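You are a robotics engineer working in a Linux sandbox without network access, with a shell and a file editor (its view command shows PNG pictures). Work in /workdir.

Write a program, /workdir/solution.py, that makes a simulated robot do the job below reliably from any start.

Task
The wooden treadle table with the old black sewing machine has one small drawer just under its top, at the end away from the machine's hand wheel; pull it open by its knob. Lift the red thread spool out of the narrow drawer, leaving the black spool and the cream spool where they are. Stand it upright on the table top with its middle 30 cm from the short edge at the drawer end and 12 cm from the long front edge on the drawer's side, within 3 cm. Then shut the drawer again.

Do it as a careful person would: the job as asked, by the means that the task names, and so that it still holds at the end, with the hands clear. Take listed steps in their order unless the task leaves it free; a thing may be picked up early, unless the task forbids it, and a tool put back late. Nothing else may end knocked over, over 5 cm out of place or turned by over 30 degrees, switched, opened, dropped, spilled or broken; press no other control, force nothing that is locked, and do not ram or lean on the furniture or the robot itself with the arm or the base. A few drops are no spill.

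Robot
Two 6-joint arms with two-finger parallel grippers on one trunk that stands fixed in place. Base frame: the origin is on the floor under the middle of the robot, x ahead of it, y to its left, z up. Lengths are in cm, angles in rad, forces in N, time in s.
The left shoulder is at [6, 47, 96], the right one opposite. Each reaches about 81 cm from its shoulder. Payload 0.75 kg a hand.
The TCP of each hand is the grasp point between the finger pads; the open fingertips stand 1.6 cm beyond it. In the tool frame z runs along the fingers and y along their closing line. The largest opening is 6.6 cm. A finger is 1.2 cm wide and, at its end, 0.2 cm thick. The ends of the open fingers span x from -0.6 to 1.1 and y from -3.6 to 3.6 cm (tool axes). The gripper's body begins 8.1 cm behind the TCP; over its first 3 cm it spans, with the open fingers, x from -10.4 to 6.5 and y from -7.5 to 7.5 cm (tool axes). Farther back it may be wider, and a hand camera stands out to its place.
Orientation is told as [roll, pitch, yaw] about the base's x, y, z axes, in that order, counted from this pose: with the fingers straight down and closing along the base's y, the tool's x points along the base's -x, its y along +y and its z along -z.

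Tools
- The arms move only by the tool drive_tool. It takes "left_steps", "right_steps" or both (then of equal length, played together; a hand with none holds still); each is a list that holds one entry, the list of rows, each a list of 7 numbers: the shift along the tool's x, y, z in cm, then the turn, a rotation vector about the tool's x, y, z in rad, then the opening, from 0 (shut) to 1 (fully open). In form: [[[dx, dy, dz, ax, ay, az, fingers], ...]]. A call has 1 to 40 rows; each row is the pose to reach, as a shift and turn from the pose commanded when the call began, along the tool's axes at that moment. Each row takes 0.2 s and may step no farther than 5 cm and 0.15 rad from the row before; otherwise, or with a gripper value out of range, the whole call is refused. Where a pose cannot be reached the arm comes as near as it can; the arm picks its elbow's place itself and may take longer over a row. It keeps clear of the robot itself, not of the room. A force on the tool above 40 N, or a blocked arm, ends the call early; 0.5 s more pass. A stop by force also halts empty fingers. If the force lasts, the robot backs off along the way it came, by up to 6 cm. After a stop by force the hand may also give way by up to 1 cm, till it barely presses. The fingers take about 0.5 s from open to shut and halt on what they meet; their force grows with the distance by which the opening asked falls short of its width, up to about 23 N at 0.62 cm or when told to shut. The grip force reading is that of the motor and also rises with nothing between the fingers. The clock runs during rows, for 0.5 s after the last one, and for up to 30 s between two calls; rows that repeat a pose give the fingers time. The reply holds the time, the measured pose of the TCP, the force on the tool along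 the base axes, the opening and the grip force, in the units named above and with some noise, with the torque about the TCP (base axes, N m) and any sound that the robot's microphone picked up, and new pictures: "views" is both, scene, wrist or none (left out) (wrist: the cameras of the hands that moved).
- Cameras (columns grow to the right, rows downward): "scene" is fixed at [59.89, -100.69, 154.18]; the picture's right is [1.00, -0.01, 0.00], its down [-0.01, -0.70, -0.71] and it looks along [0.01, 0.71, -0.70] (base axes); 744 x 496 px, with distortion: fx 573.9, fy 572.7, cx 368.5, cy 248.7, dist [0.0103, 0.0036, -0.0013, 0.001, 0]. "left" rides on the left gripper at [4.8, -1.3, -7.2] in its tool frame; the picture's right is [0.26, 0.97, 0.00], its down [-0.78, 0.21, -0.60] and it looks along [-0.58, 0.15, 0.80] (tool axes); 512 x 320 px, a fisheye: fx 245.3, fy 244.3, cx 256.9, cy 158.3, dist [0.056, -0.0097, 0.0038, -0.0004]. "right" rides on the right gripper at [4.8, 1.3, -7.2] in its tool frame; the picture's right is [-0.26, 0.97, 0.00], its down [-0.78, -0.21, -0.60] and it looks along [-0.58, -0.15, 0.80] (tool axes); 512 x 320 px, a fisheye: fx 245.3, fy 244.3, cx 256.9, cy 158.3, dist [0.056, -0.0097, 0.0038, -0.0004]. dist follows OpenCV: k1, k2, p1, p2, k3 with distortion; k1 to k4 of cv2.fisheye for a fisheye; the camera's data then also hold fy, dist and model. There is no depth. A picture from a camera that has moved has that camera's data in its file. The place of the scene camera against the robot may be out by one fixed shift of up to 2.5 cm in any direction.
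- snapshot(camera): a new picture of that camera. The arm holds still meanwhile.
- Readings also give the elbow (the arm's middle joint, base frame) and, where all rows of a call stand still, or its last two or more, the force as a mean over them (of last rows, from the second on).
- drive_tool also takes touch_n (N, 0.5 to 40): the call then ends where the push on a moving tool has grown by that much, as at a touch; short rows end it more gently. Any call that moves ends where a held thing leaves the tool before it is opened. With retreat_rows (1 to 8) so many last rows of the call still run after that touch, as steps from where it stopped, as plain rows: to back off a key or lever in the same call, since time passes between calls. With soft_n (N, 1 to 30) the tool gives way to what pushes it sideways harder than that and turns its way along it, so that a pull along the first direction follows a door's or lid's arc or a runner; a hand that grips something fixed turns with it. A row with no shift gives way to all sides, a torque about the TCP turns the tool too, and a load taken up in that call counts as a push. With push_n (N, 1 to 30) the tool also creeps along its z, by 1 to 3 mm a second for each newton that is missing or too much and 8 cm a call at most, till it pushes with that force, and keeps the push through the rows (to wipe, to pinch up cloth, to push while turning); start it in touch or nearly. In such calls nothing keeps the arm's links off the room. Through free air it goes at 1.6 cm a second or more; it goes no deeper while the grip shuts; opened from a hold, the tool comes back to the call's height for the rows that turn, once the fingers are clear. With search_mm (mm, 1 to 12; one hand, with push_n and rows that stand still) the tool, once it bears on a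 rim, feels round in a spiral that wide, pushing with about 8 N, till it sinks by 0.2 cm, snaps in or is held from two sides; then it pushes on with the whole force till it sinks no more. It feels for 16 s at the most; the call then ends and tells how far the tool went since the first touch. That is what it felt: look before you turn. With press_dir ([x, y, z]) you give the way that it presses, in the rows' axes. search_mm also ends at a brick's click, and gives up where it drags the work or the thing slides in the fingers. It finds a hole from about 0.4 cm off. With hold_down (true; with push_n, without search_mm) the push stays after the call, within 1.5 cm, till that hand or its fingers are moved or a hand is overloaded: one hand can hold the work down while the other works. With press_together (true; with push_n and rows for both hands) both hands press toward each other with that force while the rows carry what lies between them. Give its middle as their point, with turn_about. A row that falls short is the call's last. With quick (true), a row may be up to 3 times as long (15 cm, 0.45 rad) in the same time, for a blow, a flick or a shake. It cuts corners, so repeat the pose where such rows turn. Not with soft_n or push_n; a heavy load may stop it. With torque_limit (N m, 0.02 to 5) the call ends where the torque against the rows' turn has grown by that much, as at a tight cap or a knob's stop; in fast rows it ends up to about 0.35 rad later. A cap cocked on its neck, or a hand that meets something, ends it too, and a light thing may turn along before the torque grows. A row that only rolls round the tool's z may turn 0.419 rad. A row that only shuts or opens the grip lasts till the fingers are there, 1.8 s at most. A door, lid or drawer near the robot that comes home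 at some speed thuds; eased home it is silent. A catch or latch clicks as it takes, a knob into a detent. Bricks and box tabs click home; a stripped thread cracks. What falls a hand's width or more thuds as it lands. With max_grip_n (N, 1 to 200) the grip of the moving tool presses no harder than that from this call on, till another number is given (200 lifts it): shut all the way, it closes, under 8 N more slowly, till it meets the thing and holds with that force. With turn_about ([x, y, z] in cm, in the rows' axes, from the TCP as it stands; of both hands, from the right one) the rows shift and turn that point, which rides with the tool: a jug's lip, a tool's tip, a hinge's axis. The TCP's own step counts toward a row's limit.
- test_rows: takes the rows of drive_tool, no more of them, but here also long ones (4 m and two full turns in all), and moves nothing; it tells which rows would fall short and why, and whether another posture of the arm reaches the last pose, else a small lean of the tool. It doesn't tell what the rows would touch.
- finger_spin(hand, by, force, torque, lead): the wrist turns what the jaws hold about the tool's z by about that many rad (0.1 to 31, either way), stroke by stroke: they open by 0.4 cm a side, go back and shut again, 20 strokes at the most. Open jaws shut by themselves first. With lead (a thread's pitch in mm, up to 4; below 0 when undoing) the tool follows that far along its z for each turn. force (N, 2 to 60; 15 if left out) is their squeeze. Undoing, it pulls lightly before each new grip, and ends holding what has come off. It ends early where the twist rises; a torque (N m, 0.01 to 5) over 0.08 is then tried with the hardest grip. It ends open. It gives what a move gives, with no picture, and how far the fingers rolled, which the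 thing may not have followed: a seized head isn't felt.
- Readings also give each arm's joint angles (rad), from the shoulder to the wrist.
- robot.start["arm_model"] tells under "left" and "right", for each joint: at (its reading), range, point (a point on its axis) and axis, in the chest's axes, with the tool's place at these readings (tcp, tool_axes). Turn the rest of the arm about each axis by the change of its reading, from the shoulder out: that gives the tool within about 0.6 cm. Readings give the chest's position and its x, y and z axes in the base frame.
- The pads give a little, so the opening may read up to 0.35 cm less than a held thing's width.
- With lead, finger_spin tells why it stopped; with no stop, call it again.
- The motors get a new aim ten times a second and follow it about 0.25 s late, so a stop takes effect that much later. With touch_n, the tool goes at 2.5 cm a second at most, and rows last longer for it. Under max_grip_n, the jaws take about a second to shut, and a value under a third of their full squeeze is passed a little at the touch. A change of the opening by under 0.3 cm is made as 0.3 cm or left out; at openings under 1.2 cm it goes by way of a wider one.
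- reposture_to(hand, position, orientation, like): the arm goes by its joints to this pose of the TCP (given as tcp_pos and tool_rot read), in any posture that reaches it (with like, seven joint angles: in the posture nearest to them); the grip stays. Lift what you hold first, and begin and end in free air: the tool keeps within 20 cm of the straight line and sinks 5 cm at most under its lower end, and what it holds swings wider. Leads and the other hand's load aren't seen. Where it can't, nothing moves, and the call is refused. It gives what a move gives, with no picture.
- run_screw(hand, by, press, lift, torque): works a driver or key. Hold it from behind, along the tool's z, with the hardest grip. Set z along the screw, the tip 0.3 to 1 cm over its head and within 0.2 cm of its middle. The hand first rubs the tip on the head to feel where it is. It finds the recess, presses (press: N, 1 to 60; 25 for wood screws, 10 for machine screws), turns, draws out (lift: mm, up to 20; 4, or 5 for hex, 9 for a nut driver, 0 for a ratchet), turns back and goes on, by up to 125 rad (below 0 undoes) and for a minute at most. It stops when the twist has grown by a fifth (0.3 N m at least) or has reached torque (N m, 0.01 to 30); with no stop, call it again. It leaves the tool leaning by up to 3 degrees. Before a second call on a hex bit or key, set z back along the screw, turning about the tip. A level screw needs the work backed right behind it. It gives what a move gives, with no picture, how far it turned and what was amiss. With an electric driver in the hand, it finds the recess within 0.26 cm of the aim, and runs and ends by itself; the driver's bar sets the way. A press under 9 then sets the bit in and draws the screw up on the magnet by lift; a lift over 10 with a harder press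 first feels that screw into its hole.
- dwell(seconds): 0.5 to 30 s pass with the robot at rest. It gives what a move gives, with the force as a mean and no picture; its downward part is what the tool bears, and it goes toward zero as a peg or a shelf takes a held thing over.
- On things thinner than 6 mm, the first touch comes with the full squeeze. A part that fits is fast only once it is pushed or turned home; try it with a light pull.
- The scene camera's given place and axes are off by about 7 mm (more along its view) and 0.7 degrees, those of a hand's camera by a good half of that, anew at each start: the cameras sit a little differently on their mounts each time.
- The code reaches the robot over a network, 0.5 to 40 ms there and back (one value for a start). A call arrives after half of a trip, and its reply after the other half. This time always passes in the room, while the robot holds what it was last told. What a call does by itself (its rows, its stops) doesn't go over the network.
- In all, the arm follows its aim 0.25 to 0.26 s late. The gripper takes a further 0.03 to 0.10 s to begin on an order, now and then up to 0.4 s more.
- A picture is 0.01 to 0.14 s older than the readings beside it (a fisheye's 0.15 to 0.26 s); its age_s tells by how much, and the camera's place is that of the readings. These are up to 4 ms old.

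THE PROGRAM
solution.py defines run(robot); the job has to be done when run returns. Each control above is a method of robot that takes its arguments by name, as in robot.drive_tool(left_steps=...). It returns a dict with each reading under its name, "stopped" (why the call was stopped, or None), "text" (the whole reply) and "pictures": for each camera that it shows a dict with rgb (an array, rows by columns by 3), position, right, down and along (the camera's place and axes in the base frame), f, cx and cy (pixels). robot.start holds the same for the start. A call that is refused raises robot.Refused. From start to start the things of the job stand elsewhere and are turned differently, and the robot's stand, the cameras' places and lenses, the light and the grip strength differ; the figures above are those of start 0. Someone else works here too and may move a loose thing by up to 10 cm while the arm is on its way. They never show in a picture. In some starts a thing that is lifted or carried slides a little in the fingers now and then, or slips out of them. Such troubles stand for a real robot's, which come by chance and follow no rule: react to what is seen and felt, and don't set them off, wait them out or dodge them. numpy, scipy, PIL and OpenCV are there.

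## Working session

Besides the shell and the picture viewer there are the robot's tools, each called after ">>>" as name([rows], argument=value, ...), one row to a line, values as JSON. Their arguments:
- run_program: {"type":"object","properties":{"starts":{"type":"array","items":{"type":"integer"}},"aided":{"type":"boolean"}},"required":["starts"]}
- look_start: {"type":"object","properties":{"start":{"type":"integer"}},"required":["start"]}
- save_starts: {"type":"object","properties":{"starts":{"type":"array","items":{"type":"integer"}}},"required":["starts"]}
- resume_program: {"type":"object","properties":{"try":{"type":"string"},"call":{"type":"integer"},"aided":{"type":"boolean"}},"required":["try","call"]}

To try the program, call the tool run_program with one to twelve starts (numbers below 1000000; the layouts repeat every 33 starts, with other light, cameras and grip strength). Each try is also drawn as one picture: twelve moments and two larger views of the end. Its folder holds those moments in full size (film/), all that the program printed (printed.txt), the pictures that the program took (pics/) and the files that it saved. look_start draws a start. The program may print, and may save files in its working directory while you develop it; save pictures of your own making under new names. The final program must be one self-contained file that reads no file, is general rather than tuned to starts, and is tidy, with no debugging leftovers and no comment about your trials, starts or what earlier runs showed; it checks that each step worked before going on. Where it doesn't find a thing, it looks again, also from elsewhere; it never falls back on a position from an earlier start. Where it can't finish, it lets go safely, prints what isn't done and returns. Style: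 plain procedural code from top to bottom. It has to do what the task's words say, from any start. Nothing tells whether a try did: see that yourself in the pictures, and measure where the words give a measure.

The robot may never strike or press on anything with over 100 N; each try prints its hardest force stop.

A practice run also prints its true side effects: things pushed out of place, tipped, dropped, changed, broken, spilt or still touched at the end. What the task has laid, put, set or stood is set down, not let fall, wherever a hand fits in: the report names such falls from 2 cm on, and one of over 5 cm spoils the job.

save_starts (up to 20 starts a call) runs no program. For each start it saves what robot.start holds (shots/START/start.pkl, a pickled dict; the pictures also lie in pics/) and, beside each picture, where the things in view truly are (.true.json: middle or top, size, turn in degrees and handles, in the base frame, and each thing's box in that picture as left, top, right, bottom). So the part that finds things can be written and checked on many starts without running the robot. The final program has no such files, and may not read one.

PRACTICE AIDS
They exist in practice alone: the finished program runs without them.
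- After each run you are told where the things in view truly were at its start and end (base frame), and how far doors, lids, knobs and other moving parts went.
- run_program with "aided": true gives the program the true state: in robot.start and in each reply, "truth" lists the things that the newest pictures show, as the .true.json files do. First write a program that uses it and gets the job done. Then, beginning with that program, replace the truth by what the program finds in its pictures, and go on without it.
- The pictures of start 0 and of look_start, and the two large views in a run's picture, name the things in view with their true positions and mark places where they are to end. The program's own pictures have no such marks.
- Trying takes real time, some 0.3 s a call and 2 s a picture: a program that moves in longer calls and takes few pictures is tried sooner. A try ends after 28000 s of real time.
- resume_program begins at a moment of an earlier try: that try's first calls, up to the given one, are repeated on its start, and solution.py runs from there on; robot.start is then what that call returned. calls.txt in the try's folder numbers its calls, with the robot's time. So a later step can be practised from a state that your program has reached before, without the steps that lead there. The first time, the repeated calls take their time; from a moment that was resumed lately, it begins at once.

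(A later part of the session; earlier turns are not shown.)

```bash
cd /workdir && cat src/e_move.py
```

```text
# ---------------------------------------------------------------- knowing where the hands are

# What the looks estimate: the table's place and heading, the drawer's pull, and each arm's joint offsets.
PULL, OFFSETS = 4, {'left': slice(5, 11), 'right': slice(11, 17)}
FIRST_DOUBT = np.array([2.5, 2.5, 0.3, 0.012, 0.1] + [0.02, 0.018, 0.025, 0.04, 0.035, 0.035] * 2)


def new_arm(robot, name):
    arm = {'name': name, 'lag': USUAL_LAG.copy(), 'opening': FULL_OPENING, 'held': None, 'rest': np.zeros(6), 'misses': 0}
    pic = robot.start['pictures'][name]
    take_readings(arm, robot.start)
    arm['mount'] = arm['given mount'] = chain(inverse(arm['read']), camera_pose(pic))
    arm['first view'] = new_view(pic)
    arm['brightest'] = arm['first view']['channels']
    cover_fingers(arm['first view'], arm['mount'], FULL_OPENING)
    anchor(robot, arm, robot.start)
    return arm


def table_pose(state):
    return state[:3], turn(state[3] * UP)


def modelled_pose(state, name, joints):
    table, (position, axes) = table_pose(state), forward(name, joints + state[OFFSETS[name]])
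    return (position - table[0]) @ table[1], table[1].T @ axes


def pose_at(world, arm, joints):
    """Where the tool truly is in the table's frame at these readings; 'rest' is what the model leaves over."""
    return nudge(modelled_pose(world['state'], arm['name'], joints), arm['rest'])


def tool_pose(world, arm):
    return pose_at(world, arm, arm['joints'])


def readings_for(world, arm, poses):
    """The joint readings at which the tool has these stacked poses."""
    table, (positions, axes) = table_pose(world['state']), nudge(poses, -arm['rest'])
    joints, spare = joints_for(arm['name'], (carry(table, positions), table[1] @ axes))
    joints[:, 2] += 0.05 * np.minimum(spare - 0.3, 0)
    return joints - world['state'][OFFSETS[arm['name']]]


def set_pull(world, pulled, doubt):
    world['pulled'] = world['state'][PULL] = float(np.clip(pulled, 0, DRAWER_TRAVEL))
    world['covariance'][PULL, :] = world['covariance'][:, PULL] = 0
    world['covariance'][PULL, PULL] = doubt**2


def look(robot, world, arm):
    """Fit a picture from the hand to the furniture, and learn from it where things are.

    Returns the view, with the camera's pose and whether the picture fitted.
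    """
    name, state = arm['name'], world['state']
    view = new_view(robot.snapshot(camera=name)['pictures'][name])
    if arm['width'] > FULL_OPENING - 0.03:
        # The fingers are dark, so their outline is clearest in the brightest of all such pictures.
        arm['brightest'] = np.maximum(arm['brightest'], view['channels'])
        arm['mount'] = fit_mount(dict(view, channels=arm['brightest']), arm['given mount'])
    cover_fingers(view, arm['mount'], arm['width'])

    def eye_at(guess):
        return chain(modelled_pose(guess, name, arm['joints']), arm['mount'])

    eye, covariance = eye_at(state), world['covariance']
    covariance[OFFSETS[name], OFFSETS[name]] += 0.002**2 * np.eye(6)
    slopes = np.array([np.r_[difference(eye_at(state + 1e-4 * e), eye) / 1e-4, e[PULL]] for e in np.eye(len(state))]).T
    expected = np.diag(np.square([0.2] * 3 + [0.008] * 3 + [1e-3]))
    expected += slopes @ covariance @ slopes.T
    sure = expected[0, 0] < 1
    x, share, spread = fit_view(world, view, eye, expected, 12 if sure else 50)
    note('look', name, 'x', x * [1, 1, 1, 57, 57, 57, 1], 'share', share, 'sd', np.sqrt(np.diag(spread))[:3], 'pulled', world['pulled'] + x[6], 'chi', x @ np.linalg.solve(expected, x))  # DEV
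    keep(kind='look', hand=name, eye=nudge(eye, x), mount=arm['mount'], share=share, pulled=world['pulled'] + x[6], read=arm['read'], joints=arm['joints'], spread=spread, width=arm['width'], others=list(world['others']), spool=world['red'], state=state.copy(), covariance=covariance.copy(), prior=eye)  # DEV
    view['fits'], view['eye'] = share > (0.33 if sure else 0.5), chain(tool_pose(world, arm), arm['mount'])
    if not view['fits']:
        return view
    gain = covariance @ slopes.T @ np.linalg.inv(expected)
    state += gain @ x
    covariance -= gain @ (expected - spread) @ gain.T
    world['pulled'] = state[PULL]
    view['eye'] = nudge(eye, x)
    arm['rest'] = difference(chain(view['eye'], inverse(arm['mount'])), modelled_pose(state, name, arm['joints']))
    return view


# ---------------------------------------------------------------- moving about the table

ATTITUDES = np.array([attitude(heading, pitch, roll) for heading in range(-90, 91, 15)
                      for pitch in range(-30, 61, 10) for roll in range(-45, 46, 15)])


def shifted(pose, shift):
    return pose[0] + shift, pose[1]


def raised(pose, height):
    return shifted(pose, max(height - pose[0][2], 0) * UP)


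def placing(point, axes, target):
    """The tool pose with these axes that has this point of the tool at the target."""
    return np.asarray(target, float) - (axes @ np.asarray(point, float)[..., None])[..., 0], axes


def stack(poses):
    return np.array([pose[0] for pose in poses]), np.array([pose[1] for pose in poses])


def way_through(start, stops, step=3.0):
    poses = []
    for stop in stops:
        poses += between(poses[-1] if poses else start, stop, step)
    return stack(poses)


def go(robot, world, arm, stops, step=3.0, learn=3.0):
    """Move the tool along straight lines through these poses."""
    return follow(robot, arm, readings_for(world, arm, way_through(tool_pose(world, arm), stops, step)), learn)


def settle(robot, world, arm, pose, within=0.15, tries=3, learn=3.0):
    for _ in range(tries):
        if np.linalg.norm(difference(pose, tool_pose(world, arm)) * [1, 1, 1, 8, 8, 8]) < within:
            break
        if go(robot, world, arm, [pose], 1.0, learn):
            break


def feel_toward(robot, world, arm, stops, step, give=0.42):
    """Go through these poses in steps, and stop where the hand falls behind. Returns whether it got there.

    The first step is through free air, so a hand that falls behind there is only held by its joints' friction.
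    """
    start = tool_pose(world, arm)
    positions, axes = way_through(start, stops, step)
    for index, way in enumerate(unit(np.diff(positions, axis=0, prepend=start[0][None]))):
        pose = positions[index], axes[index]
        stopped = go(robot, world, arm, [pose], 0.35, 0.3 if index else 3.0)
        if index == 0 and not stopped:
            settle(robot, world, arm, pose, give, 2)
        miss = pose[0] - tool_pose(world, arm)[0]
        note('  feel', pose[0], -miss, arm['force'], (stopped or '')[:40])  # DEV
        if stopped or miss @ way > give or np.linalg.norm(miss) > 2 * give:
            return False
    return True


def set_fingers(robot, arm, opening):
    arm['opening'] = opening
    send(robot, arm, [arm['command']] * 3)


def relax(robot, arm):
    """Stop pressing: command the pose that the tool has."""
    arm['lead'] = arm['lag'].mean(0)
    send(robot, arm, between(arm['command'], forward(arm['name'], arm['joints'] + arm['lead']), 1.0))


def arm_room(world, arm, joints):
    """For each row of readings, the room to the platform and the joints' slack."""
    true = joints + world['state'][OFFSETS[arm['name']]]
    return np.minimum(platform_gap(arm['name'], joints), platform_gap(arm['name'], true)), joint_slack(joints)


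def arm_ease(world, arm, poses):
    """One when the arm has just enough room at each of these stacked poses, more when it has more."""
    platform, slack = arm_room(world, arm, readings_for(world, arm, poses))
    return np.minimum(platform / 1.5, slack / 1.2)


def open_room(world, arm, poses):
    """The room round the empty hand, which is to keep out of the drawer."""
    points = spread_out(poses, hand_points(arm['name'], FULL_OPENING))
    return np.minimum(room_gap(world, points, lid=True), spools_gap(points, [world['red']] if world['red'] else []))


def joint_path(corners, pace=1.0):
    counts = 2 + (abs(np.diff(corners, axis=0)) / [0.05, 0.05, 0.07, 0.11, 0.1, 0.12] / pace).max(1).astype(int)
    return np.vstack([corners[0], *[np.linspace(a, b, n)[1:] for a, b, n in zip(corners, corners[1:], counts)]])


def plan_travel(world, arm, goal):
    """The corners of the joints' path to the goal; two of them are varied till it keeps clear of everything."""
    here, rng = tool_pose(world, arm), np.random.default_rng(0)
    ends = np.array([arm['joints'], readings_for(world, arm, stack([goal]))[0]])

    def rated(places):
        path = joint_path(np.insert(ends, 1, places, axis=0))
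        poses = pose_at(world, arm, path)
        gone = np.r_[0, np.cumsum(np.linalg.norm(np.diff(poses[0], axis=0), axis=1))]
        lack = 0.0
        for wanted, room in zip((2.5, 3.0, 1.0), (open_room(world, arm, poses), *arm_room(world, arm, path))):
            growing = np.minimum(room[0] + 0.03 * wanted * gone, room[-1] + 0.03 * wanted * (gone[-1] - gone))
            lack += np.square(np.maximum(np.minimum(growing - 0.15, wanted) - room, 0)).sum()
        return lack + 0.001 * len(path), lack, places

    guesses = [[shifted(raised(pose, height), -back * pose[1][:, 2]) for pose in (here, goal)]
               for height in (-20, 1, 5, 10, 18) for back in (0, 4)]
    best = min((rated(readings_for(world, arm, stack(guess))) for guess in guesses), key=lambda way: way[0])
    for _ in range(500 if best[1] > 0.03 else 0):
        change = rng.normal(size=(2, 6)) * [0.1, 0.1, 0.12, 0.3, 0.2, 0.3] * rng.uniform(0, 1, (2, 1))**2 * 2
        best = min(best, rated(best[2] + change), key=lambda way: way[0])
    note('path', arm['name'], goal[0], 'lack', best[1])  # DEV
    return np.insert(ends, 1, best[2], axis=0)


def travel(robot, world, arm, goal):
    for pace in (1.0, 0.5, 0.3, 0.3, 0.3):
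        stopped = follow(robot, arm, joint_path(plan_travel(world, arm, goal), pace))
        if stopped: note('TRAVEL STOPPED', stopped)  # DEV
        if not stopped:
            return
    raise Unfinished('the arm was stopped on its way: ' + stopped)


def park(robot, arm, outward=40):
    name, (position, axes) = arm['name'], arm['read']
    above = np.r_[position[:2], max(position[2], TABLE_HEIGHT + 16)], axes
    rise = joints_for(name, way_through(arm['read'], [above]))[0]
    parked = joints_for(name, (np.array([32, outward if name == 'left' else -outward, 106.0]), DOWNWARD))[0]
    count = 2 + int(abs(parked - rise[-1]).max() / 0.09)
    follow(robot, arm, np.vstack([rise, np.linspace(rise[-1], parked, count)]))


def look_from(robot, world, arm, eye, sights):
    """Bring the hand's camera to the place eye, turned so that it sees most of these points, and look."""
    poses, view = (eye - ATTITUDES @ arm['mount'][0], ATTITUDES), arm['first view']
    uv = pixels(view, arm['mount'], (np.asarray(sights) - poses[0][:, None]) @ ATTITUDES)
    seen = (clear_in(view, uv) * (2 + in_picture(view, uv, 35)) / 3).mean(1)
    ease = np.minimum(open_room(world, arm, poses) / 1.5, arm_ease(world, arm, poses))
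    swing = abs(readings_for(world, arm, poses) - arm['joints']).max(1)
    best = np.argmax(seen + 2 * np.minimum(ease - 1, 0) + 0.1 * np.minimum(ease, 2) - 0.05 * swing)
    note('vantage', np.array(eye, float), 'seen', seen[best], 'ease', ease[best], 'swing', swing[best], 'z', ATTITUDES[best][:, 2])  # DEV
    if ease[best] < 0.3:
        return None
    arm['opening'] = FULL_OPENING
    travel(robot, world, arm, (poses[0][best], ATTITUDES[best]))
    view = look(robot, world, arm)
    return view if view['fits'] else None


def take_bearings(robot, world, arm):
    """Look at the table's corner from well above, from two sides."""
    sights = [(0, 3, 0), (0, -12, 0), (0, -28, 0), (15, 0, 0), (30, 0, 0), (-6, -11, -7), KNOB - [world['pulled'], 0, 0]]
    fits = 0
    for eye in ((-15, -15, 23), (-13, -8, 18), (-18, -22, 26), (-18, -4, 26)):
        fits += look_from(robot, world, arm, eye, sights) is not None
        if fits == 2:
            return
    if not fits:
        raise Unfinished("the table was not found in the hand's pictures")


def use_arm(robot, world, name):
    """Make this the working arm, with the other one out of its way."""
    arms = world['arms']
    if world['working'] != name:
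        park(robot, arms['left' if name == 'right' else 'right'])
        world['working'] = name
        take_bearings(robot, world, arms[name])
    return arms[name]


def locate_table(robot, world):
    """Find the table in the scene picture; while too little of it shows, move the arms and look again."""
    def fitted(pic):
        eye = chain(inverse(find_table(pic)), camera_pose(pic))
        doubt = np.array([3, 3, 1.5, 0.012, 0.012, 0.025, 0.01])
        x, share, _ = fit_view(world, new_view(pic), eye, np.diag(doubt**2), 30)
        note('table', share)  # DEV
        return share, chain(camera_pose(pic), inverse(nudge(eye, x)))

    fits = [fitted(robot.start['pictures']['scene'])]
    for outward in (40, 22):
        if fits[-1][0] < 0.55:
            for arm in world['arms'].values():
                park(robot, arm, outward)
            fits.append(fitted(robot.snapshot(camera='scene')['pictures']['scene']))
    share, (origin, axes) = max(fits, key=lambda fit: fit[0])
    if share < 0.3:
        raise Unfinished('the table was not found')
    world['state'][:4] = *origin[:2], TABLE_HEIGHT, turn_of(axes)[2]


def approach(robot, world, arm, stand):
    """Go to this pose and look, till the hand is about where it is meant to be."""
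    travel(robot, world, arm, stand)
    for _ in range(3):
        view = look(robot, world, arm)
        if not view['fits'] or np.linalg.norm(stand[0] - tool_pose(world, arm)[0]) < 0.9:
            break
        settle(robot, world, arm, stand, tries=1)
    return view


# ---------------------------------------------------------------- the drawer

KNOB_GRIP = np.array([0.3, 0.0, 0.5])


def knob_pose(axes, pulled):
    return placing(KNOB_GRIP, axes, KNOB - [pulled, 0, 0])


def knob_stand(axes, pulled):
    """Where the hand comes to the knob from. Near the robot there is no room in front of the drawer."""
    back = axes[:, 2] * [np.interp(pulled, (14, 20), (1, 0.2)), 1, 1]
    return shifted(knob_pose(axes, pulled), -5.5 * unit(back))


def plan_slide(world, target, names):
    """The hand and attitude that take the knob farthest toward the target, and how far."""
    stations, best = np.linspace(world['pulled'], target, 10), (-np.inf,)
    for name in names:
        points = hand_points(name, 4.6)
        for pitch in range(15, 51, 5):
            for roll in range(-72, 73, 9):
                axes = attitude(0, pitch, roll)
                poses = stack([place(axes, pulled) for place in (knob_pose, knob_stand) for pulled in stations])
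                hand = spread_out(poses, points)
                ease = np.minimum(box_gap(hand, TOP).min(1) / 1.2, arm_ease(world, world['arms'][name], poses))
                ease = np.minimum(ease, box_gap(hand[0], PANEL - [stations[0], 0, 0]).min() / 0.5)
                ease = np.minimum(np.minimum.accumulate(ease[:10]), np.minimum(ease[10:], ease[10]))
                merit = np.arange(10) / 9 + 3 * np.minimum(ease - 1, 0) + 0.15 * np.minimum(ease, 2)
                merit += 0.2 * (name == world['working']) - 0.001 * abs(roll) + 0.3 * (stations == target)
                far = 2 + np.argmax(merit[2:])
                if merit[far] > best[0]:
                    best = merit[far], name, axes, stations[far]
    note('slide plan', best[1], best[3])  # DEV
    return best[1:]


def draw_knob(robot, world, arm, far, to_stop):
    """Slide the drawer by its held knob; the last bit goes in small steps, till it is there or meets its stop."""
    held, start = tool_pose(world, arm), world['pulled']
    way, length = np.sign(far - start), abs(far - start)
    aim, done, resting = 0.0, [-1.0, 0.0], False
    while done[-1] < length + (0.3 if to_stop else -0.3) and not resting:
        near = length - done[-1] < 1.8
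        aim += 0.8 if aim == 0 else 0.3 if near else length - done[-1] - 1.2
        stopped = go(robot, world, arm, [shifted(held, [-way * aim, 0, 0])], 0.3 if near or aim < 1 else 0.8, 0)
        done.append(way * (held[0] - tool_pose(world, arm)[0])[0])
        note('  slid', aim, done[-1], arm['width'], arm['force'], (stopped or '')[:60])  # DEV
        halted = done[-1] - done[-3] < 0.25 or (done[-1] - done[-2] < 0.15 and done[-1] > length - 0.15)
        resting = stopped or (halted and (done[-1] > 0.7 or aim > 1.8)) or arm['width'] < KNOB_RADIUS
    if arm['width'] < KNOB_RADIUS:
        set_pull(world, start + way * done[-1] / 2, 1 + done[-1] / 3)
    elif to_stop and resting and done[-1] > length - 1.2:
        set_pull(world, far, 0.1)
    else:
        set_pull(world, start + way * done[-1], 0.4)
    relax(robot, arm)


def slide_drawer(robot, world, target):
    """One go at the knob toward the target."""
    name = plan_slide(world, target, HANDS)[0]
    arm = use_arm(robot, world, name)
    _, axes, far = plan_slide(world, target, [name])
    arm['opening'] = FULL_OPENING
    if not approach(robot, world, arm, knob_stand(axes, world['pulled']))['fits']:
        take_bearings(robot, world, arm)
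        return
    arm['opening'] = 4.6
    grip = knob_pose(axes, world['pulled'])
    go(robot, world, arm, [shifted(grip, 0.25 * (knob_stand(axes, world['pulled'])[0] - grip[0]))], 1.0)
    settle(robot, world, arm, grip, 0.25)
    note('at knob', difference(tool_pose(world, arm), grip))  # DEV
    set_fingers(robot, arm, 0.0)
    note('knob', arm['width'], difference(tool_pose(world, arm), grip))  # DEV
    if abs(arm['width'] - 2 * KNOB_RADIUS) < 0.7:
        draw_knob(robot, world, arm, far, far == target)
    set_fingers(robot, arm, 4.6)
    go(robot, world, arm, [knob_stand(axes, world['pulled'])], 1.5)
    set_fingers(robot, arm, FULL_OPENING)
    look(robot, world, arm)
```

```bash
cd /workdir && cat src/a_base.py src/z_dev.py; cat full.sh final.sh nt.sh cx.sh rs.sh; ls runs/046_start107 | head; 
```

```text
"""Take the red spool out of the treadle table's drawer, stand it on the top and shut the drawer.

Lengths are in cm. The table's frame has its origin at the top's front corner at the drawer end,
u runs into the table, v along the front edge (away from the table) and w up.
A pose is a pair (position, rotation matrix).
"""
from contextlib import suppress
from functools import partial

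import cv2
import numpy as np
from scipy.ndimage import grey_dilation, map_coordinates
from scipy.spatial.transform import Rotation

HANDS = ('left', 'right')
UP = np.array([0.0, 0.0, 1.0])
DOWNWARD = np.diag([-1.0, 1.0, -1.0])

# The table, its drawer (when shut) and a spool.
TABLE_HEIGHT, TABLE_DEPTH, TABLE_LENGTH, TOP_THICKNESS = 76.0, 44.0, 76.0, 2.0
VENEER_INSET = 0.69
DRAWER_V, DRAWER_TRAVEL = -11.38, 22.5
KNOB, KNOB_RADIUS = np.array([-0.2, DRAWER_V, -7.45]), 1.1
PANEL = np.array([[1.86, DRAWER_V - 5.72, -10.35], [2.8, DRAWER_V + 5.72, -2.3]])
WALL_OUTER, WALL_INNER, WALL_TOP, WALL_BOTTOM, DRAWER_FLOOR = 5.07, 4.57, -4.03, -9.82, -9.3
DRAWER_FRONT, DRAWER_BACK = 3.44, 31.0
SPOOL_RADIUS, THREAD_RADIUS, SPOOL_HEIGHT = 1.6, 1.4, 5.0
STANDING_LEVEL = DRAWER_FLOOR + SPOOL_HEIGHT / 2
GOAL = np.array([12.0, -30.0])


# ---------------------------------------------------------------- poses and cameras

def unit(v):
    v = np.asarray(v, float)
    return v / (np.linalg.norm(v, axis=-1, keepdims=True) + 1e-12)


def turn(vector):
    return Rotation.from_rotvec(vector).as_matrix()


def turn_of(matrix):
    return Rotation.from_matrix(matrix).as_rotvec()


def chain(a, b):
    return a[0] + a[1] @ b[0], a[1] @ b[1]


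def inverse(a):
    return -a[1].T @ a[0], a[1].T


def nudge(pose, x):
    return pose[0] + x[:3], turn(x[3:6]) @ pose[1]


def carry(pose, points):
    return pose[0] + np.asarray(points, float) @ pose[1].T


def attitude(heading, pitch=0.0, roll=0.0, spin=0.0):
    """Fingers leaning by pitch toward the heading and by roll to the left of it, spun about themselves (degrees)."""
    heading, pitch, roll, spin = [np.radians(angle)[..., None] for angle in (heading, pitch, roll, spin)]
    return turn(heading * UP) @ turn(roll * [1, 0, 0]) @ turn(pitch * [0, -1, 0]) @ DOWNWARD @ turn(spin * UP)


def camera_pose(pic):
    axes = np.array([pic['right'], pic['down'], pic['along']], float).T
    return np.array(pic['position'], float), Rotation.from_matrix(axes).as_matrix()


def pixels(pic, eye, points):
    """Where points show in a picture taken from the pose eye."""
    c = (np.asarray(points, float) - eye[0]) @ eye[1]
    k = pic['dist']
    if pic['model'] == 'fisheye':
        r = np.hypot(c[..., 0], c[..., 1]) + 1e-9
        t = np.minimum(np.arctan2(r, c[..., 2]), 1.6)
        s = t * (1 + t**2 * (k[0] + t**2 * (k[1] + t**2 * (k[2] + t**2 * k[3])))) / r
        x, y = c[..., 0] * s, c[..., 1] * s
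    else:
        depth = np.maximum(c[..., 2], 1e-3)
        a, b = c[..., 0] / depth, c[..., 1] / depth
        q = np.minimum(a * a + b * b, 2.0)
        s = 1 + q * (k[0] + q * (k[1] + q * k[4]))
        x = a * s + 2 * k[2] * a * b + k[3] * (q + 2 * a * a)
        y = b * s + 2 * k[3] * a * b + k[2] * (q + 2 * b * b)
    return np.stack([pic['cx'] + pic['f'] * x, pic['cy'] + pic['fy'] * y], -1)


def in_picture(pic, uv, border=3):
    height, width = pic['rgb'].shape[:2]
    return ((uv > border) & (uv < [width - 1 - border, height - 1 - border])).all(-1)


def sample(image, uv):
    grid = uv.reshape(uv.shape[0], -1, 2).astype(np.float32)
    values = cv2.remap(image, grid[..., 0], grid[..., 1], cv2.INTER_LINEAR, borderMode=cv2.BORDER_REPLICATE)
    return values.reshape(uv.shape[:-1] + image.shape[2:])


def ramp(value, low, high):
    return np.clip((value - low) / (high - low), 0, 1)




import pickle as _pk
class _Rec:
    def __init__(s, robot): s._r=robot; s.start=robot.start; s.Refused=robot.Refused; s.log=[('start',{},robot.start)]
    def __getattr__(s,n):
        def f(*a,**k):
            r=getattr(s._r,n)(*a,**k); s.log.append((n,k,r)); _S['last']=r; _S['n']=len(s.log)-1
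            if r.get('truth'): _S['truth']=r['truth']
            return r
        return f
_S={'n':0,'notes':[],'data':[]}
def note(*a): _S['notes'].append(f"[{_S['n']}] "+' '.join(str(np.round(x,2).tolist()) if isinstance(x,(np.ndarray,float,np.floating)) else str(x) for x in a))
def keep(**k): _S['data'].append(dict(k,n=_S['n']))
_run=run
def run(robot):
    rec=_Rec(robot); _S['truth']=robot.start.get('truth')
    try: _run(rec)
    except BaseException:
        import traceback; note(traceback.format_exc()); raise
    finally:
        _pk.dump((rec.log,_S['data']),open('log.pkl','wb')); open('notes.txt','w').write('\n'.join(_S['notes'])+'\n')
def dev_truth(robot, world, arm, label):
    if 'truth' not in robot.start: return
    for t in robot.start['truth']:
        if t['name'] == 'treadle table top' and 'T' not in world:
            Rt = turn(np.radians(t['yaw'] + 90) * UP); world['T'] = np.array(t['top']) + Rt @ [-21.75, 37.96, 0], Rt
    if arm is None or 'T' not in world: return
    r = robot.snapshot(camera=arm['name']); o, Rt = world['T']
    found = [np.r_[(np.array(t['centre']) - o) @ Rt, t['tilt'], t['yaw']] for t in r['truth'] if 'spool' in t['name']]
    found.sort(key=lambda f: np.linalg.norm(f[:3] - tool_pose(world, arm)[0]))
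    note('TRUE', label, *found[:1], 'tip', carry(tool_pose(world, arm), FINGERTIP), *(['low', carry(tool_pose(world, arm), lower_tip(tool_pose(world, arm)[1][None])[0])] if 'lower_tip' in globals() else []))
    return found
def dev_mark(world):
    _S.setdefault('marks', {})[_S['n']] = _pk.dumps(world); _pk.dump(_S['marks'], open('marks.pkl', 'wb')); note('mark')
def dev_resume(run, n):
    w = {'caution': 0.0, 'dead ends': 0, **_pk.loads(_pk.load(open('/workdir/runs/' + run + '/marks.pkl', 'rb'))[n])}
    for a in w['arms'].values(): a.setdefault('misses', 0)
    return w
./mk.sh src/f_spool.py src/f_stroke.py src/g_job.py
#!/bin/bash
cat src/a_base.py src/b_arm.py src/c_shape.py src/d_see.py src/d_spools.py src/e_move.py src/f_spool.py src/f_stroke.py src/g_job.py | grep -v '# DEV$' | python3 -c "
import sys,re
s=sys.stdin.read()
s=re.sub(r'\n{4,}','\n\n\n',s); s=re.sub(r'\n+(# -----)',r'\n\n\n\1',s)
open('solution.py','w').write(s.rstrip()+'\n')"
python3 -c "import solution" && wc -l solution.py && ! grep -n "note(\|keep(\|dev_\|DEV\|pickle\|open(" solution.py
#!/bin/bash
# usage: nt.sh run [pattern]
grep -E "${2:-standing|red |pinch|stand plan|in hand|carried|TRUE|STOP|SHORT|Trace|Error|slide plan|coax}" runs/$1/notes.txt | cut -c1-${3:-190}
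#!/bin/bash
d=${1:-$(ls -d runs/* | tail -1)}
grep -E "coax choice|  pressed|  dragged|standing|stopped in|Error" $d/notes.txt | sed -E 's/ +/ /g' | awk '/choice/{printf "\n%s\n   ", substr($0,1,110); next}/standing/{gsub(/, [-0-9.]+, [-0-9.]+\]/,"]"); sub(/^\[[0-9]+\] /,""); printf " => %s",$0; next}/stopped/{printf " STOP %s",substr($0,1,60);next}{sub(/\] \[.*/,"]"); sub(/^\[[0-9]+\] /,""); sub(/pressed|dragged/,""); printf " %s",$0}'; echo
#!/bin/bash
echo "CASE=('$1',$2); ARGS=${3:-4}; FRESH=${4:-0}" > case.py; ./mk.sh src/f_spool.py src/f_stroke.py src/g_job.py ${5:-e9.py} case.py
calls.txt
film
film.png
pics
printed.txt
solution.py
```

```bash
cd /workdir && cat mp.py; python3 mp.py 046_start107 56 110 6; cat runs/046_start107/printed.txt | head -20; grep -n -i "stop" runs/046_start107/calls.txt | head -30; head -5 runs/046_start107/calls.txt
```

```text
import sys,glob,cv2,numpy as np
run,lo,hi=sys.argv[1],int(sys.argv[2]),int(sys.argv[3]); cols=int(sys.argv[4]) if len(sys.argv)>4 else 4
fs=[f for f in sorted(glob.glob(f'runs/{run}/pics/*.png')) if lo<=int(f.split('/')[-1].split('_')[0])<=hi and 'scene' not in f]
W=1600//cols; ims=[]
for f in fs[:24]:
    im=cv2.imread(f); im=cv2.resize((255*(im/255.)**.7).astype('u1'),(W,W*5//8),interpolation=cv2.INTER_AREA); cv2.putText(im,f.split('/')[-1][:-4],(4,16),0,.55,(0,255,0),2); ims.append(im)
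while len(ims)%cols: ims.append(ims[0]*0)
cv2.imwrite('z.png',np.vstack([np.hstack(ims[i:i+cols]) for i in range(0,len(ims),cols)])); print(len(fs))
15
Stopped because the red spool did not get to its place. Not done: stand the red spool at its place; shut the drawer.
1 0.8 s reposture_to
2 1.5 s reposture_to
3 5.7 s drive_tool
4 8.3 s drive_tool
5 8.3 s snapshot
```

View /workdir/z.png

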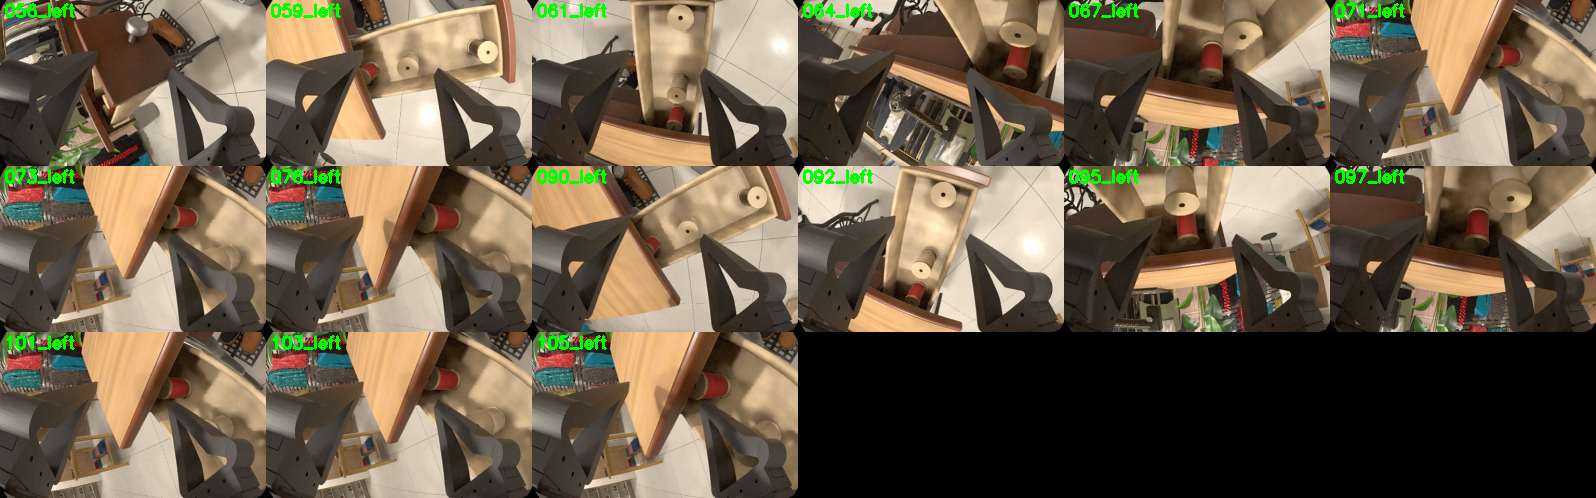

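```bash
cd /workdir && ls runs/046_start107/pics/*.png | wc -l; python3 - <<'E'
import glob,cv2,numpy as np
fs=[f for f in sorted(glob.glob('runs/046_start107/pics/*.png'),key=lambda f:int(f.split('/')[-1].split('_')[0])) if 'scene' not in f]
ns=[int(f.split('/')[-1].split('_')[0]) for f in fs]
print(ns)
fs=[f for f,n in zip(fs,ns) if n>105][:48]
W=200;ims=[]
for f in fs:
    im=cv2.imread(f); im=cv2.resize((255*(im/255.)**.7).astype('u1'),(W,W*5//8),interpolation=cv2.INTER_AREA); cv2.putText(im,f.split('/')[-1][:-4],(4,16),0,.5,(0,255,0),1); ims.append(im)
cols=8
while len(ims)%cols: ims.append(ims[0]*0)
cv2.imwrite('z.png',np.vstack([np.hstack(ims[i:i+cols]) for i in range(0,len(ims),cols)]))
E
```

```text
181
[0, 0, 6, 9, 12, 14, 31, 35, 56, 59, 61, 64, 67, 71, 73, 76, 90, 92, 95, 97, 101, 103, 105, 120, 122, 124, 127, 131, 133, 150, 152, 154, 156, 160, 162, 183, 185, 187, 189, 193, 195, 214, 216, 218, 220, 223, 225, 227, 229, 233, 235, 254, 256, 258, 260, 263, 265, 267, 269, 273, 275, 295, 297, 299, 302, 305, 307, 325, 327, 330, 332, 335, 337, 356, 358, 360, 362, 366, 368, 386, 388, 390, 392, 396, 398, 403, 405, 407, 409, 413, 415, 417, 435, 437, 439, 441, 445, 447, 465, 467, 469, 471, 474, 476, 478, 480, 483, 485, 503, 505, 507, 509, 512, 514, 533, 535, 537, 539, 542, 544, 563, 565, 567, 569, 572, 574, 593, 595, 597, 599, 602, 604, 623, 625, 627, 629, 632, 634, 652, 654, 656, 658, 660, 662, 664, 666, 668, 681, 684, 686, 688, 690, 693, 695, 712, 714, 716, 718, 722, 724, 742, 744, 746, 748, 751, 753, 772, 774, 776, 778, 780, 782, 784, 786, 789, 791, 809, 811, 813, 815]
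```

View /workdir/z.png

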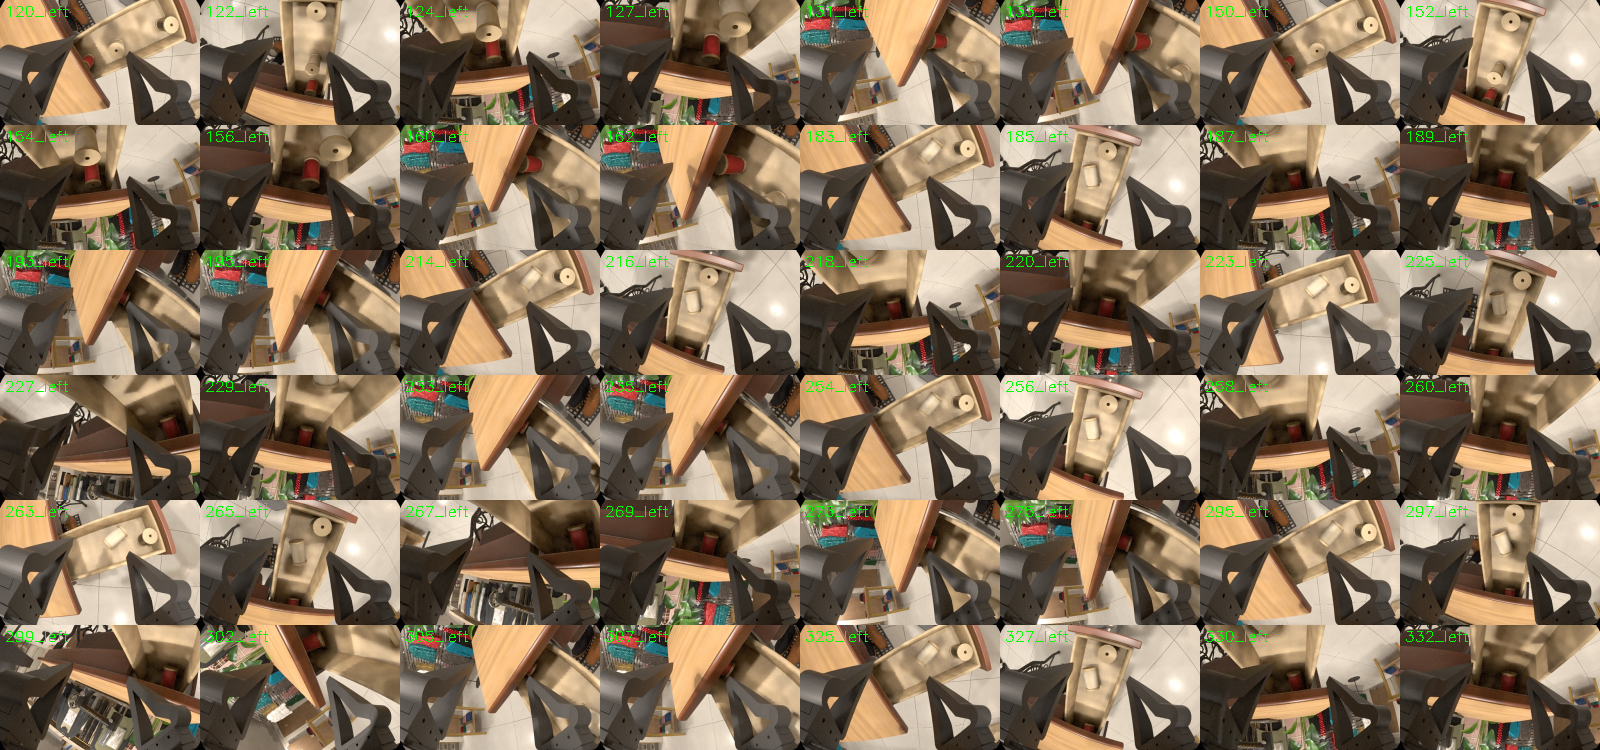

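```bash
cd /workdir && grep -E "coax choice|standing|TRUE|  pressed|  dragged|stopped|pinched" runs/047_start107/notes.txt | cut -c1-200 | head -70; sed -n 156,186p runs/046_start107/calls.txt | tr '\n' ';'
```

```text
[54] standing [2.48, -10.21, 62.45, 56.59] [-17.26, -10.12, 45.35, -0.15] [-5.57, -10.15, 47.25, -3.3]
[54] coax choice left 0.09 7.18 [5.64, 62.0, -90.0, 0.77, 0.13, 13.3, 19.18, 7.99]
[70] TRUE beside [-5.54, -10.19, -6.8, 0.0, -135.0] tip [6.37, -9.94, -1.01] low [4.69, -10.08, -4.16]
[71]   pressed [0.04, -0.27, 0.21] [-21.0, 21.6, 19.8]
[72] TRUE pressed [-5.54, -10.19, -6.8, 0.0, -135.0] tip [6.49, -10.08, -0.98] low [4.82, -10.19, -4.14]
[73]   dragged [0.42, 0.36, 0.24] [12.1, -12.9, -6.1]
[74] TRUE dragged [-0.52, -11.49, -6.8, 0.0, -116.0] tip [3.25, -11.11, -0.92] low [1.62, -11.28, -4.11]
[75]   dragged [0.44, 0.2, 0.31] [11.0, -11.7, -6.2]
[76] TRUE dragged [-4.06, -13.36, -6.8, 0.0, -116.0] tip [-0.36, -12.95, -0.85] low [-1.98, -13.11, -4.04]
[79] TRUE out [-4.64, -13.3, -6.8, 0.0, -116.0] tip [-4.34, -13.45, 2.42] low [-6.03, -13.6, -0.72]
[88] standing [-4.52, -13.33, 96.08, 40.05] [-5.45, -10.14, 69.46, -3.75] [-17.26, -10.13, 47.2, 0.0]
[100] pinched 4.7
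[110] standing [-4.54, -13.3, 101.32, 41.7] [-5.47, -10.11, 65.47, -4.04] [-17.27, -10.14, 44.37, 0.0]
[110] coax choice left 0.77 5.67 [5.23, 49.65, -90.0, 0.94, 0.6, 31.1, 1.08, 7.26]
[120] TRUE beside [-4.64, -13.3, -6.8, 0.0, -116.0] tip [0.38, -12.68, -0.92] low [-1.92, -12.89, -3.65]
[121]   pressed [0.38, -0.08, 0.34] [-5.2, 10.5, 11.7]
[122] TRUE pressed [-4.51, -13.35, -6.7, 4.0, -117.0] tip [0.67, -12.81, -1.48] low [-1.6, -13.0, -4.25]
[123]   dragged [0.34, -0.15, 0.32] [9.9, -12.3, -6.7]
[124] TRUE dragged [-5.58, -10.1, -6.8, 0.0, -135.0] tip [-2.98, -13.28, -1.5] low [-5.24, -13.48, -4.27]
[125]   dragged [0.57, 0.03, 0.38] [8.9, -12.5, -7.1]
[126] TRUE dragged [-11.02, -14.29, -6.8, 0.0, -118.0] tip [-6.35, -13.5, -1.44] low [-8.61, -13.72, -4.21]
[129] TRUE out [-11.16, -14.24, -6.8, 0.0, -118.0] tip [-9.85, -13.7, 2.84] low [-12.15, -13.91, 0.12]
[138] standing [-5.53, -10.14, 62.24, -3.75] [-11.07, -14.3, 56.9, 15.2] [-17.27, -10.12, 44.44, 0.0]
[163] TRUE at grip [-11.16, -14.24, -6.8, 0.0, -118.0] tip [-11.24, -14.34, -5.86] low [-7.66, -14.34, -5.87]
[164] pinched 3.05
[169] TRUE carried [12.28, -29.25, 4.7, 1.0, -153.0] tip [12.07, -29.72, 5.53] low [9.16, -27.63, 5.52]
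[176] TRUE set [12.23, -29.38, 2.5, 1.0, -153.0] tip [12.05, -29.82, 3.38] low [9.15, -27.73, 3.36]
[217]   slid 5.45 4.99 1.76 [-4.4, 3.2, 5.5] stopped in row 3 (left hand): the force on the tool passed i
156 395.4 s snapshot;157 399.3 s drive_tool;158 399.3 s snapshot;159 401.6 s drive_tool;160 401.6 s snapshot;161 431.9 s drive_tool;162 434.6 s drive_tool;163 434.6 s snapshot;164 436.2 s drive_tool;165 436.2 s snapshot;166 437.6 s drive_tool;167 438.7 s drive_tool;168 439.8 s drive_tool;169 440.9 s drive_tool;170 442.0 s drive_tool;171 443.1 s drive_tool;172 444.2 s drive_tool;173 445.4 s drive_tool;174 446.5 s drive_tool;175 447.6 s drive_tool;176 448.7 s drive_tool;177 449.8 s drive_tool;178 450.9 s drive_tool;179 452.1 s drive_tool;180 456.2 s drive_tool;181 464.8 s drive_tool;182 468.7 s drive_tool;183 468.8 s snapshot;184 471.6 s drive_tool;185 471.6 s snapshot;186 475.5 s drive_tool;
```

```bash
cd /workdir && cat src/b_arm.py src/c_shape.py
```

```text
# ---------------------------------------------------------------- the arms

SHOULDER = {'left': np.array([6.0, 47.0, 96.0]), 'right': np.array([6.0, -47.0, 96.0])}
UPPER_ARM, ELBOW_BEND, FOREARM, HAND_LENGTH = 30.585, 0.196, 30.0, 20.0
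JOINT_SIGNS = {'left': np.array([-1, 1, 1, -1, 1, -1]), 'right': np.ones(6)}
LINK_TO_TOOL = np.array([[0.0, 0, 1], [0, 1, 0], [-1, 0, 0]])
FULL_OPENING = 6.6
# How far each joint trails its command when it falls (first row) and rises, in rad.
USUAL_LAG = np.array([[-0.003, -0.038, -0.009, -0.003, -0.004, -0.003],
                      [0.003, 0.004, 0.007, 0.003, 0.004, 0.003]])


class Unfinished(Exception):
    """A step of the job that could not be done."""


def forward(name, joints):
    """The tool's pose in the base frame for joint angles (or rows of them)."""
    joints = np.asarray(joints)
    upper = joints[..., 1] + ELBOW_BEND - np.pi / 2
    lower = upper + joints[..., 2] - ELBOW_BEND
    upper_arm = Rotation.from_euler('ZY', np.stack([joints[..., 0], upper], -1)).as_matrix()
    forearm = Rotation.from_euler('ZY', np.stack([joints[..., 0], lower], -1)).as_matrix()
    axes = forearm @ Rotation.from_euler('XYX', joints[..., 3:]).as_matrix() @ LINK_TO_TOOL
    return SHOULDER[name] + UPPER_ARM * upper_arm[..., 0] + FOREARM * forearm[..., 0] + HAND_LENGTH * axes[..., 2], axes


def joints_for(name, pose):
    """Joint angles for a tool pose (or rows of them) in the base frame, and the reach to spare."""
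    wrist = pose[0] - HAND_LENGTH * pose[1][..., 2] - SHOULDER[name]
    span = np.linalg.norm(wrist, axis=-1)
    reach = np.clip(span, 5, UPPER_ARM + FOREARM - 0.3)
    bearing, dip = np.arctan2(wrist[..., 1], wrist[..., 0]), -np.arcsin(wrist[..., 2] / span)
    upper = dip - np.arccos((UPPER_ARM**2 + reach**2 - FOREARM**2) / (2 * UPPER_ARM * reach))
    lower = dip + np.arccos((FOREARM**2 + reach**2 - UPPER_ARM**2) / (2 * FOREARM * reach))
    forearm = Rotation.from_euler('ZY', np.stack([bearing, lower], -1)).as_matrix()
    hand = Rotation.from_matrix(np.swapaxes(forearm, -1, -2) @ pose[1] @ LINK_TO_TOOL.T).as_euler('XYX')
    arm = np.stack([bearing, upper - ELBOW_BEND + np.pi / 2, lower - upper + ELBOW_BEND], -1)
    return np.concatenate([arm, hand], -1), UPPER_ARM + FOREARM - span


def take_readings(arm, reply):
    name = arm['name']
    axes = Rotation.from_euler('xyz', reply[name + '_tool_rot']).as_matrix() @ DOWNWARD
    arm['read'] = np.array(reply[name + '_tcp_pos'], float), axes
    arm['joints'] = np.delete(reply[name + '_joint angles'], 2) * JOINT_SIGNS[name]
    arm['width'] = reply[name + '_gripper_width']
    arm['force'] = np.array(reply[name + '_ft_force'], float)  # DEV


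def anchor(robot, arm, reply):
    """Rows count from the commanded pose, so make that a known one: the pose read in this reply."""
    name = arm['name']
    take_readings(arm, reply)
    arm['command'], arm['lead'] = arm['read'], np.zeros(6)
    with suppress(robot.Refused):
        take_readings(arm, robot.reposture_to(hand=name, position=reply[name + '_tcp_pos'],
                                              orientation=reply[name + '_tool_rot'],
                                              like=reply[name + '_joint angles']))


def difference(a, b):
    return np.r_[a[0] - b[0], turn_of(a[1] @ b[1].T)]


def between(a, b, step=3.0, swing=0.09):
    """Poses along the straight way from a to b, without a."""
    way = difference(b, a)
    count = int(max(1, np.ceil(np.linalg.norm(way[:3]) / step), np.ceil(np.linalg.norm(way[3:]) / swing)))
    return [nudge(a, way * (i + 1) / count) for i in range(count)]


def send(robot, arm, commands):
    """One call through these commanded poses. Returns why it ended short of them, or None."""
    rows = []
    for command in commands:
        shift, axes = chain(inverse(arm['command']), command)
        rows.append([*shift.tolist(), *turn_of(axes).tolist(), arm['opening'] / FULL_OPENING])
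    reply = robot.drive_tool(**{arm['name'] + '_steps': [rows]})
    take_readings(arm, reply)
    arm['command'] = commands[-1]
    short = [text for key, text in reply.items() if 'out of reach' in key]
    if reply['stopped']:
        arm['command'], arm['lead'] = arm['read'], np.zeros(6)
    elif short:
        note('SHORT', short)  # DEV
        anchor(robot, arm, reply)
    return reply['stopped'] or (short[0] if short else None)


def follow(robot, arm, path, learn=3.0):
    """Lead the joints' readings through these rows of angles, commanding each joint ahead by its lag.

    Returns why the move was stopped, or None. A miss of less than learn, or a joint that goes too far,
    is put down to the lags and updates them; a large miss is mostly sag, which holds for both ways.
    """
    joints, run_up, commands = arm['joints'], np.zeros(6), []
    for after in path:
        change, joints = after - joints, after
        run_up = np.where(change * run_up > 0, run_up + change, change)
        arm['lead'] = np.where(abs(run_up) > 0.001, np.where(run_up > 0, arm['lag'][1], arm['lag'][0]), arm['lead'])
        last = commands[-1] if commands else arm['command']
        commands += between(last, forward(arm['name'], joints + arm['lead']), 4.8, 0.14)
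    commands.append(commands[-1])
    for first in range(0, len(commands), 40):
        stopped = send(robot, arm, commands[first:first + 40])
        if stopped:
            return stopped
    short = joints - arm['joints']
    lagging = (np.linalg.norm(forward(arm['name'], joints)[0] - arm['read'][0]) < learn) | (short * run_up < 0)
    if learn and abs(short).max() < 0.05:
        for j in np.flatnonzero(lagging & (abs(run_up) > 0.001)):
            shares = np.where([run_up[j] < 0, run_up[j] > 0], 0.8, 0.6 * ramp(abs(short[j]), 0.007, 0.012))
            arm['lag'][:, j] += shares * short[j]
        arm['lag'] = np.clip(arm['lag'], USUAL_LAG - 0.03, USUAL_LAG + 0.03)
    return None


# ---------------------------------------------------------------- shapes and room to move

# A finger's cross-sections: tool z, least and greatest x, and its inner and outer face from the pad.
FINGER_SECTIONS = np.array([[-8.1, -2.2, 2.2, 0.8, 2.8], [-6.2, -2.2, 2.2, 0.75, 2.8], [-5.5, -2.75, 2.65, 0.65, 2.85],
                            [-4.5, -2.6, 2.6, 0.55, 2.8], [-3.5, -2.2, 1.9, 0.45, 2.6], [1.6, -0.2, 0.8, 0.0, 0.28]])
FINGERTIP = np.array([0.3, 0.0, 1.6])
PLATFORM = np.array([[-25.0, -60.5, 78.0], [18.0, 60.5, 83.6]])
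TOP = np.array([[0.05, -TABLE_LENGTH, -TOP_THICKNESS], [TABLE_DEPTH, 0.0, 0.0]])
MACHINE = np.array([[23.0, -68.0, 0.0], [41.0, -19.0, 28.0]])


def finger_points():
    points = []
    for z in np.r_[np.arange(1.6, -6, -0.45), -6.6, -7.3, -8.1]:
        low, high, inner, outer = [np.interp(z, FINGER_SECTIONS[:, 0], FINGER_SECTIONS[:, i]) for i in range(1, 5)]
        points += [(x, y, z) for x in np.linspace(low, high, 3 if z > -1.5 else 4) for y in (inner, outer)]
    return np.array(points)


def box_edge_points(low, high, step=1.5):
    ticks = [np.linspace(a, b, int(np.ceil((b - a) / step)) + 1) for a, b in zip(low, high)]
    grid = np.stack(np.meshgrid(*ticks, indexing='ij'), -1).reshape(-1, 3)
    return grid[(np.isclose(grid, low) | np.isclose(grid, high)).sum(1) >= 2]


def body_points(side):
    return np.vstack([box_edge_points((-2.3, -7.55, -11.0), (2.3, 7.55, -8.1)),
                      box_edge_points((-10.6, -2.3, -13.5), (-4.5, 2.3, -9.2), 2.3),
                      box_edge_points((4.1, 1.5 * side - 1.1, -9.1), (6.5, 1.5 * side + 1.1, -6.6)),
                      box_edge_points((-2.6, -2.6, -22.0), (2.6, 2.6, -10.0), 2.6)])


FINGER = finger_points()
BODY = {'left': body_points(-1), 'right': body_points(1)}


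def hand_points(name, opening):
    """Points on the hand's surface at this opening, or at each of several."""
    finger = FINGER + np.multiply.outer(opening, [[0, 0.5, 0]])
    body = np.broadcast_to(BODY[name], finger.shape[:-2] + BODY[name].shape)
    return np.concatenate([finger, finger * [1, -1, 1], body], -2)


def gap_from(*beyond):
    """Signed distance from how far a point is beyond each of a body's square faces."""
    return np.sqrt(sum(np.maximum(b, 0)**2 for b in beyond)) + np.minimum(np.maximum.reduce(beyond), 0)


def box_gap(points, box):
    return gap_from(*[abs(points[..., i] - float(low + high) / 2) - float(high - low) / 2
                      for i, (low, high) in enumerate(box.T)])


def drawer_boxes(pulled, spread=0.0):
    """Panel, front wall, side walls and bottom; spread thickens the side walls outward."""
    v, outer = DRAWER_V, WALL_OUTER + spread
    boxes = np.array([PANEL,
                      [[PANEL[1, 0], v - WALL_OUTER, WALL_BOTTOM], [DRAWER_FRONT, v + WALL_OUTER, WALL_TOP]],
                      [[PANEL[1, 0], v + WALL_INNER, WALL_BOTTOM], [DRAWER_BACK, v + outer, WALL_TOP]],
                      [[PANEL[1, 0], v - outer, WALL_BOTTOM], [DRAWER_BACK, v - WALL_INNER, WALL_TOP]],
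                      [[PANEL[1, 0], v - outer, WALL_BOTTOM - spread], [DRAWER_BACK, v + outer, DRAWER_FLOOR]]])
    return boxes - [pulled, 0, 0]


def level_way(heading):
    return attitude(heading) @ [-1.0, 0, 0]


def heading_of(way):
    return np.degrees(np.arctan2(way[..., 1], way[..., 0]))


def upright(axis):
    return abs(axis[2]) > 0.7


def half_height(axis):
    return SPOOL_HEIGHT / 2 if upright(axis) else SPOOL_RADIUS


def spool_gap(points, spool):
    """A spool is its middle and the direction of its axis."""
    offset = [points[..., i] - float(spool[0][i]) for i in range(3)]
    along = sum(offset[i] * float(spool[1][i]) for i in range(3))
    side = np.sqrt(np.maximum(sum(part**2 for part in offset) - along**2, 0))
    return gap_from(side - SPOOL_RADIUS, abs(along) - SPOOL_HEIGHT / 2)


def spool_points(spool, radius=SPOOL_RADIUS, levels=(-2.5, -1.2, 0, 1.2, 2.5)):
    middle, axis = spool
    across = unit(np.cross(axis, (0.6, 0.7, 0.4)))
    ring = turn(np.linspace(0, 2 * np.pi, 12, endpoint=False)[:, None] * axis) @ across
    return np.vstack([middle + level * axis + radius * ring for level in levels])


def room_gap(world, points, lid=False):
    """Distance of each set of points from the furniture; with lid the drawer counts as full."""
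    points, boxes = points.astype(np.float32), drawer_boxes(world['pulled'], 2.0)
    if lid:
        boxes[-1, :, 1], boxes[-1, 1, 2] = (DRAWER_V - WALL_OUTER, DRAWER_V + WALL_OUTER), WALL_TOP
    rounded = ((TOP + [[0.5], [-0.5]], 0.5), (np.array([KNOB, KNOB]) - [world['pulled'], 0, 0], KNOB_RADIUS))
    gaps = [box_gap(points, box).min(-1) - radius for box, radius in rounded]
    return np.min(gaps + [box_gap(points, box).min(-1) for box in (MACHINE, *boxes)], axis=0)


def spools_gap(points, spools):
    points = points.astype(np.float32)
    return np.min([np.full(points.shape[:-2], 99.0)] + [spool_gap(points, spool).min(-1) for spool in spools], axis=0)


def spread_out(poses, points):
    """Points of the tool at each of these stacked poses."""
    return poses[0][:, None] + points @ np.swapaxes(poses[1], 1, 2)


def platform_gap(name, joints):
    """How far the hand and the forearm are from the robot's own platform."""
    poses = forward(name, joints)
    wrist = poses[0] - HAND_LENGTH * poses[1][..., 2]
    forearm = forward(name, joints * [1, 1, 1, 0, 0, 0])[1][..., 2]
    gaps = [box_gap(wrist - back * forearm, PLATFORM) - radius for back, radius in ((0, 3.0), (4, 3.2), (8, 4.2))]
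    return np.min([box_gap(spread_out(poses, BODY[name]), PLATFORM).min(-1), *gaps], axis=0)


def joint_slack(joints):
    """How far joint angles are from their ends and from a stretched elbow or wrist, roughly in cm."""
    _, shoulder, elbow, twist, bend, spin = joints.T
    return np.min([15 * (1.2 - shoulder), 6 * (elbow - 0.4), 10 * (bend - 0.17), 10 * (2.17 - bend),
                   6 * (3.0 - abs(twist)), 6 * (3.0 - abs(spin))], axis=0)
```

```bash
cd /workdir && ./full.sh && tail -3 solution.py | cut -c1-100
```

```text
    w = {'caution': 0.0, 'dead ends': 0, **_pk.loads(_pk.load(open('/workdir/runs/' + run + '/marks.
    for a in w['arms'].values(): a.setdefault('misses', 0)
    return w
```

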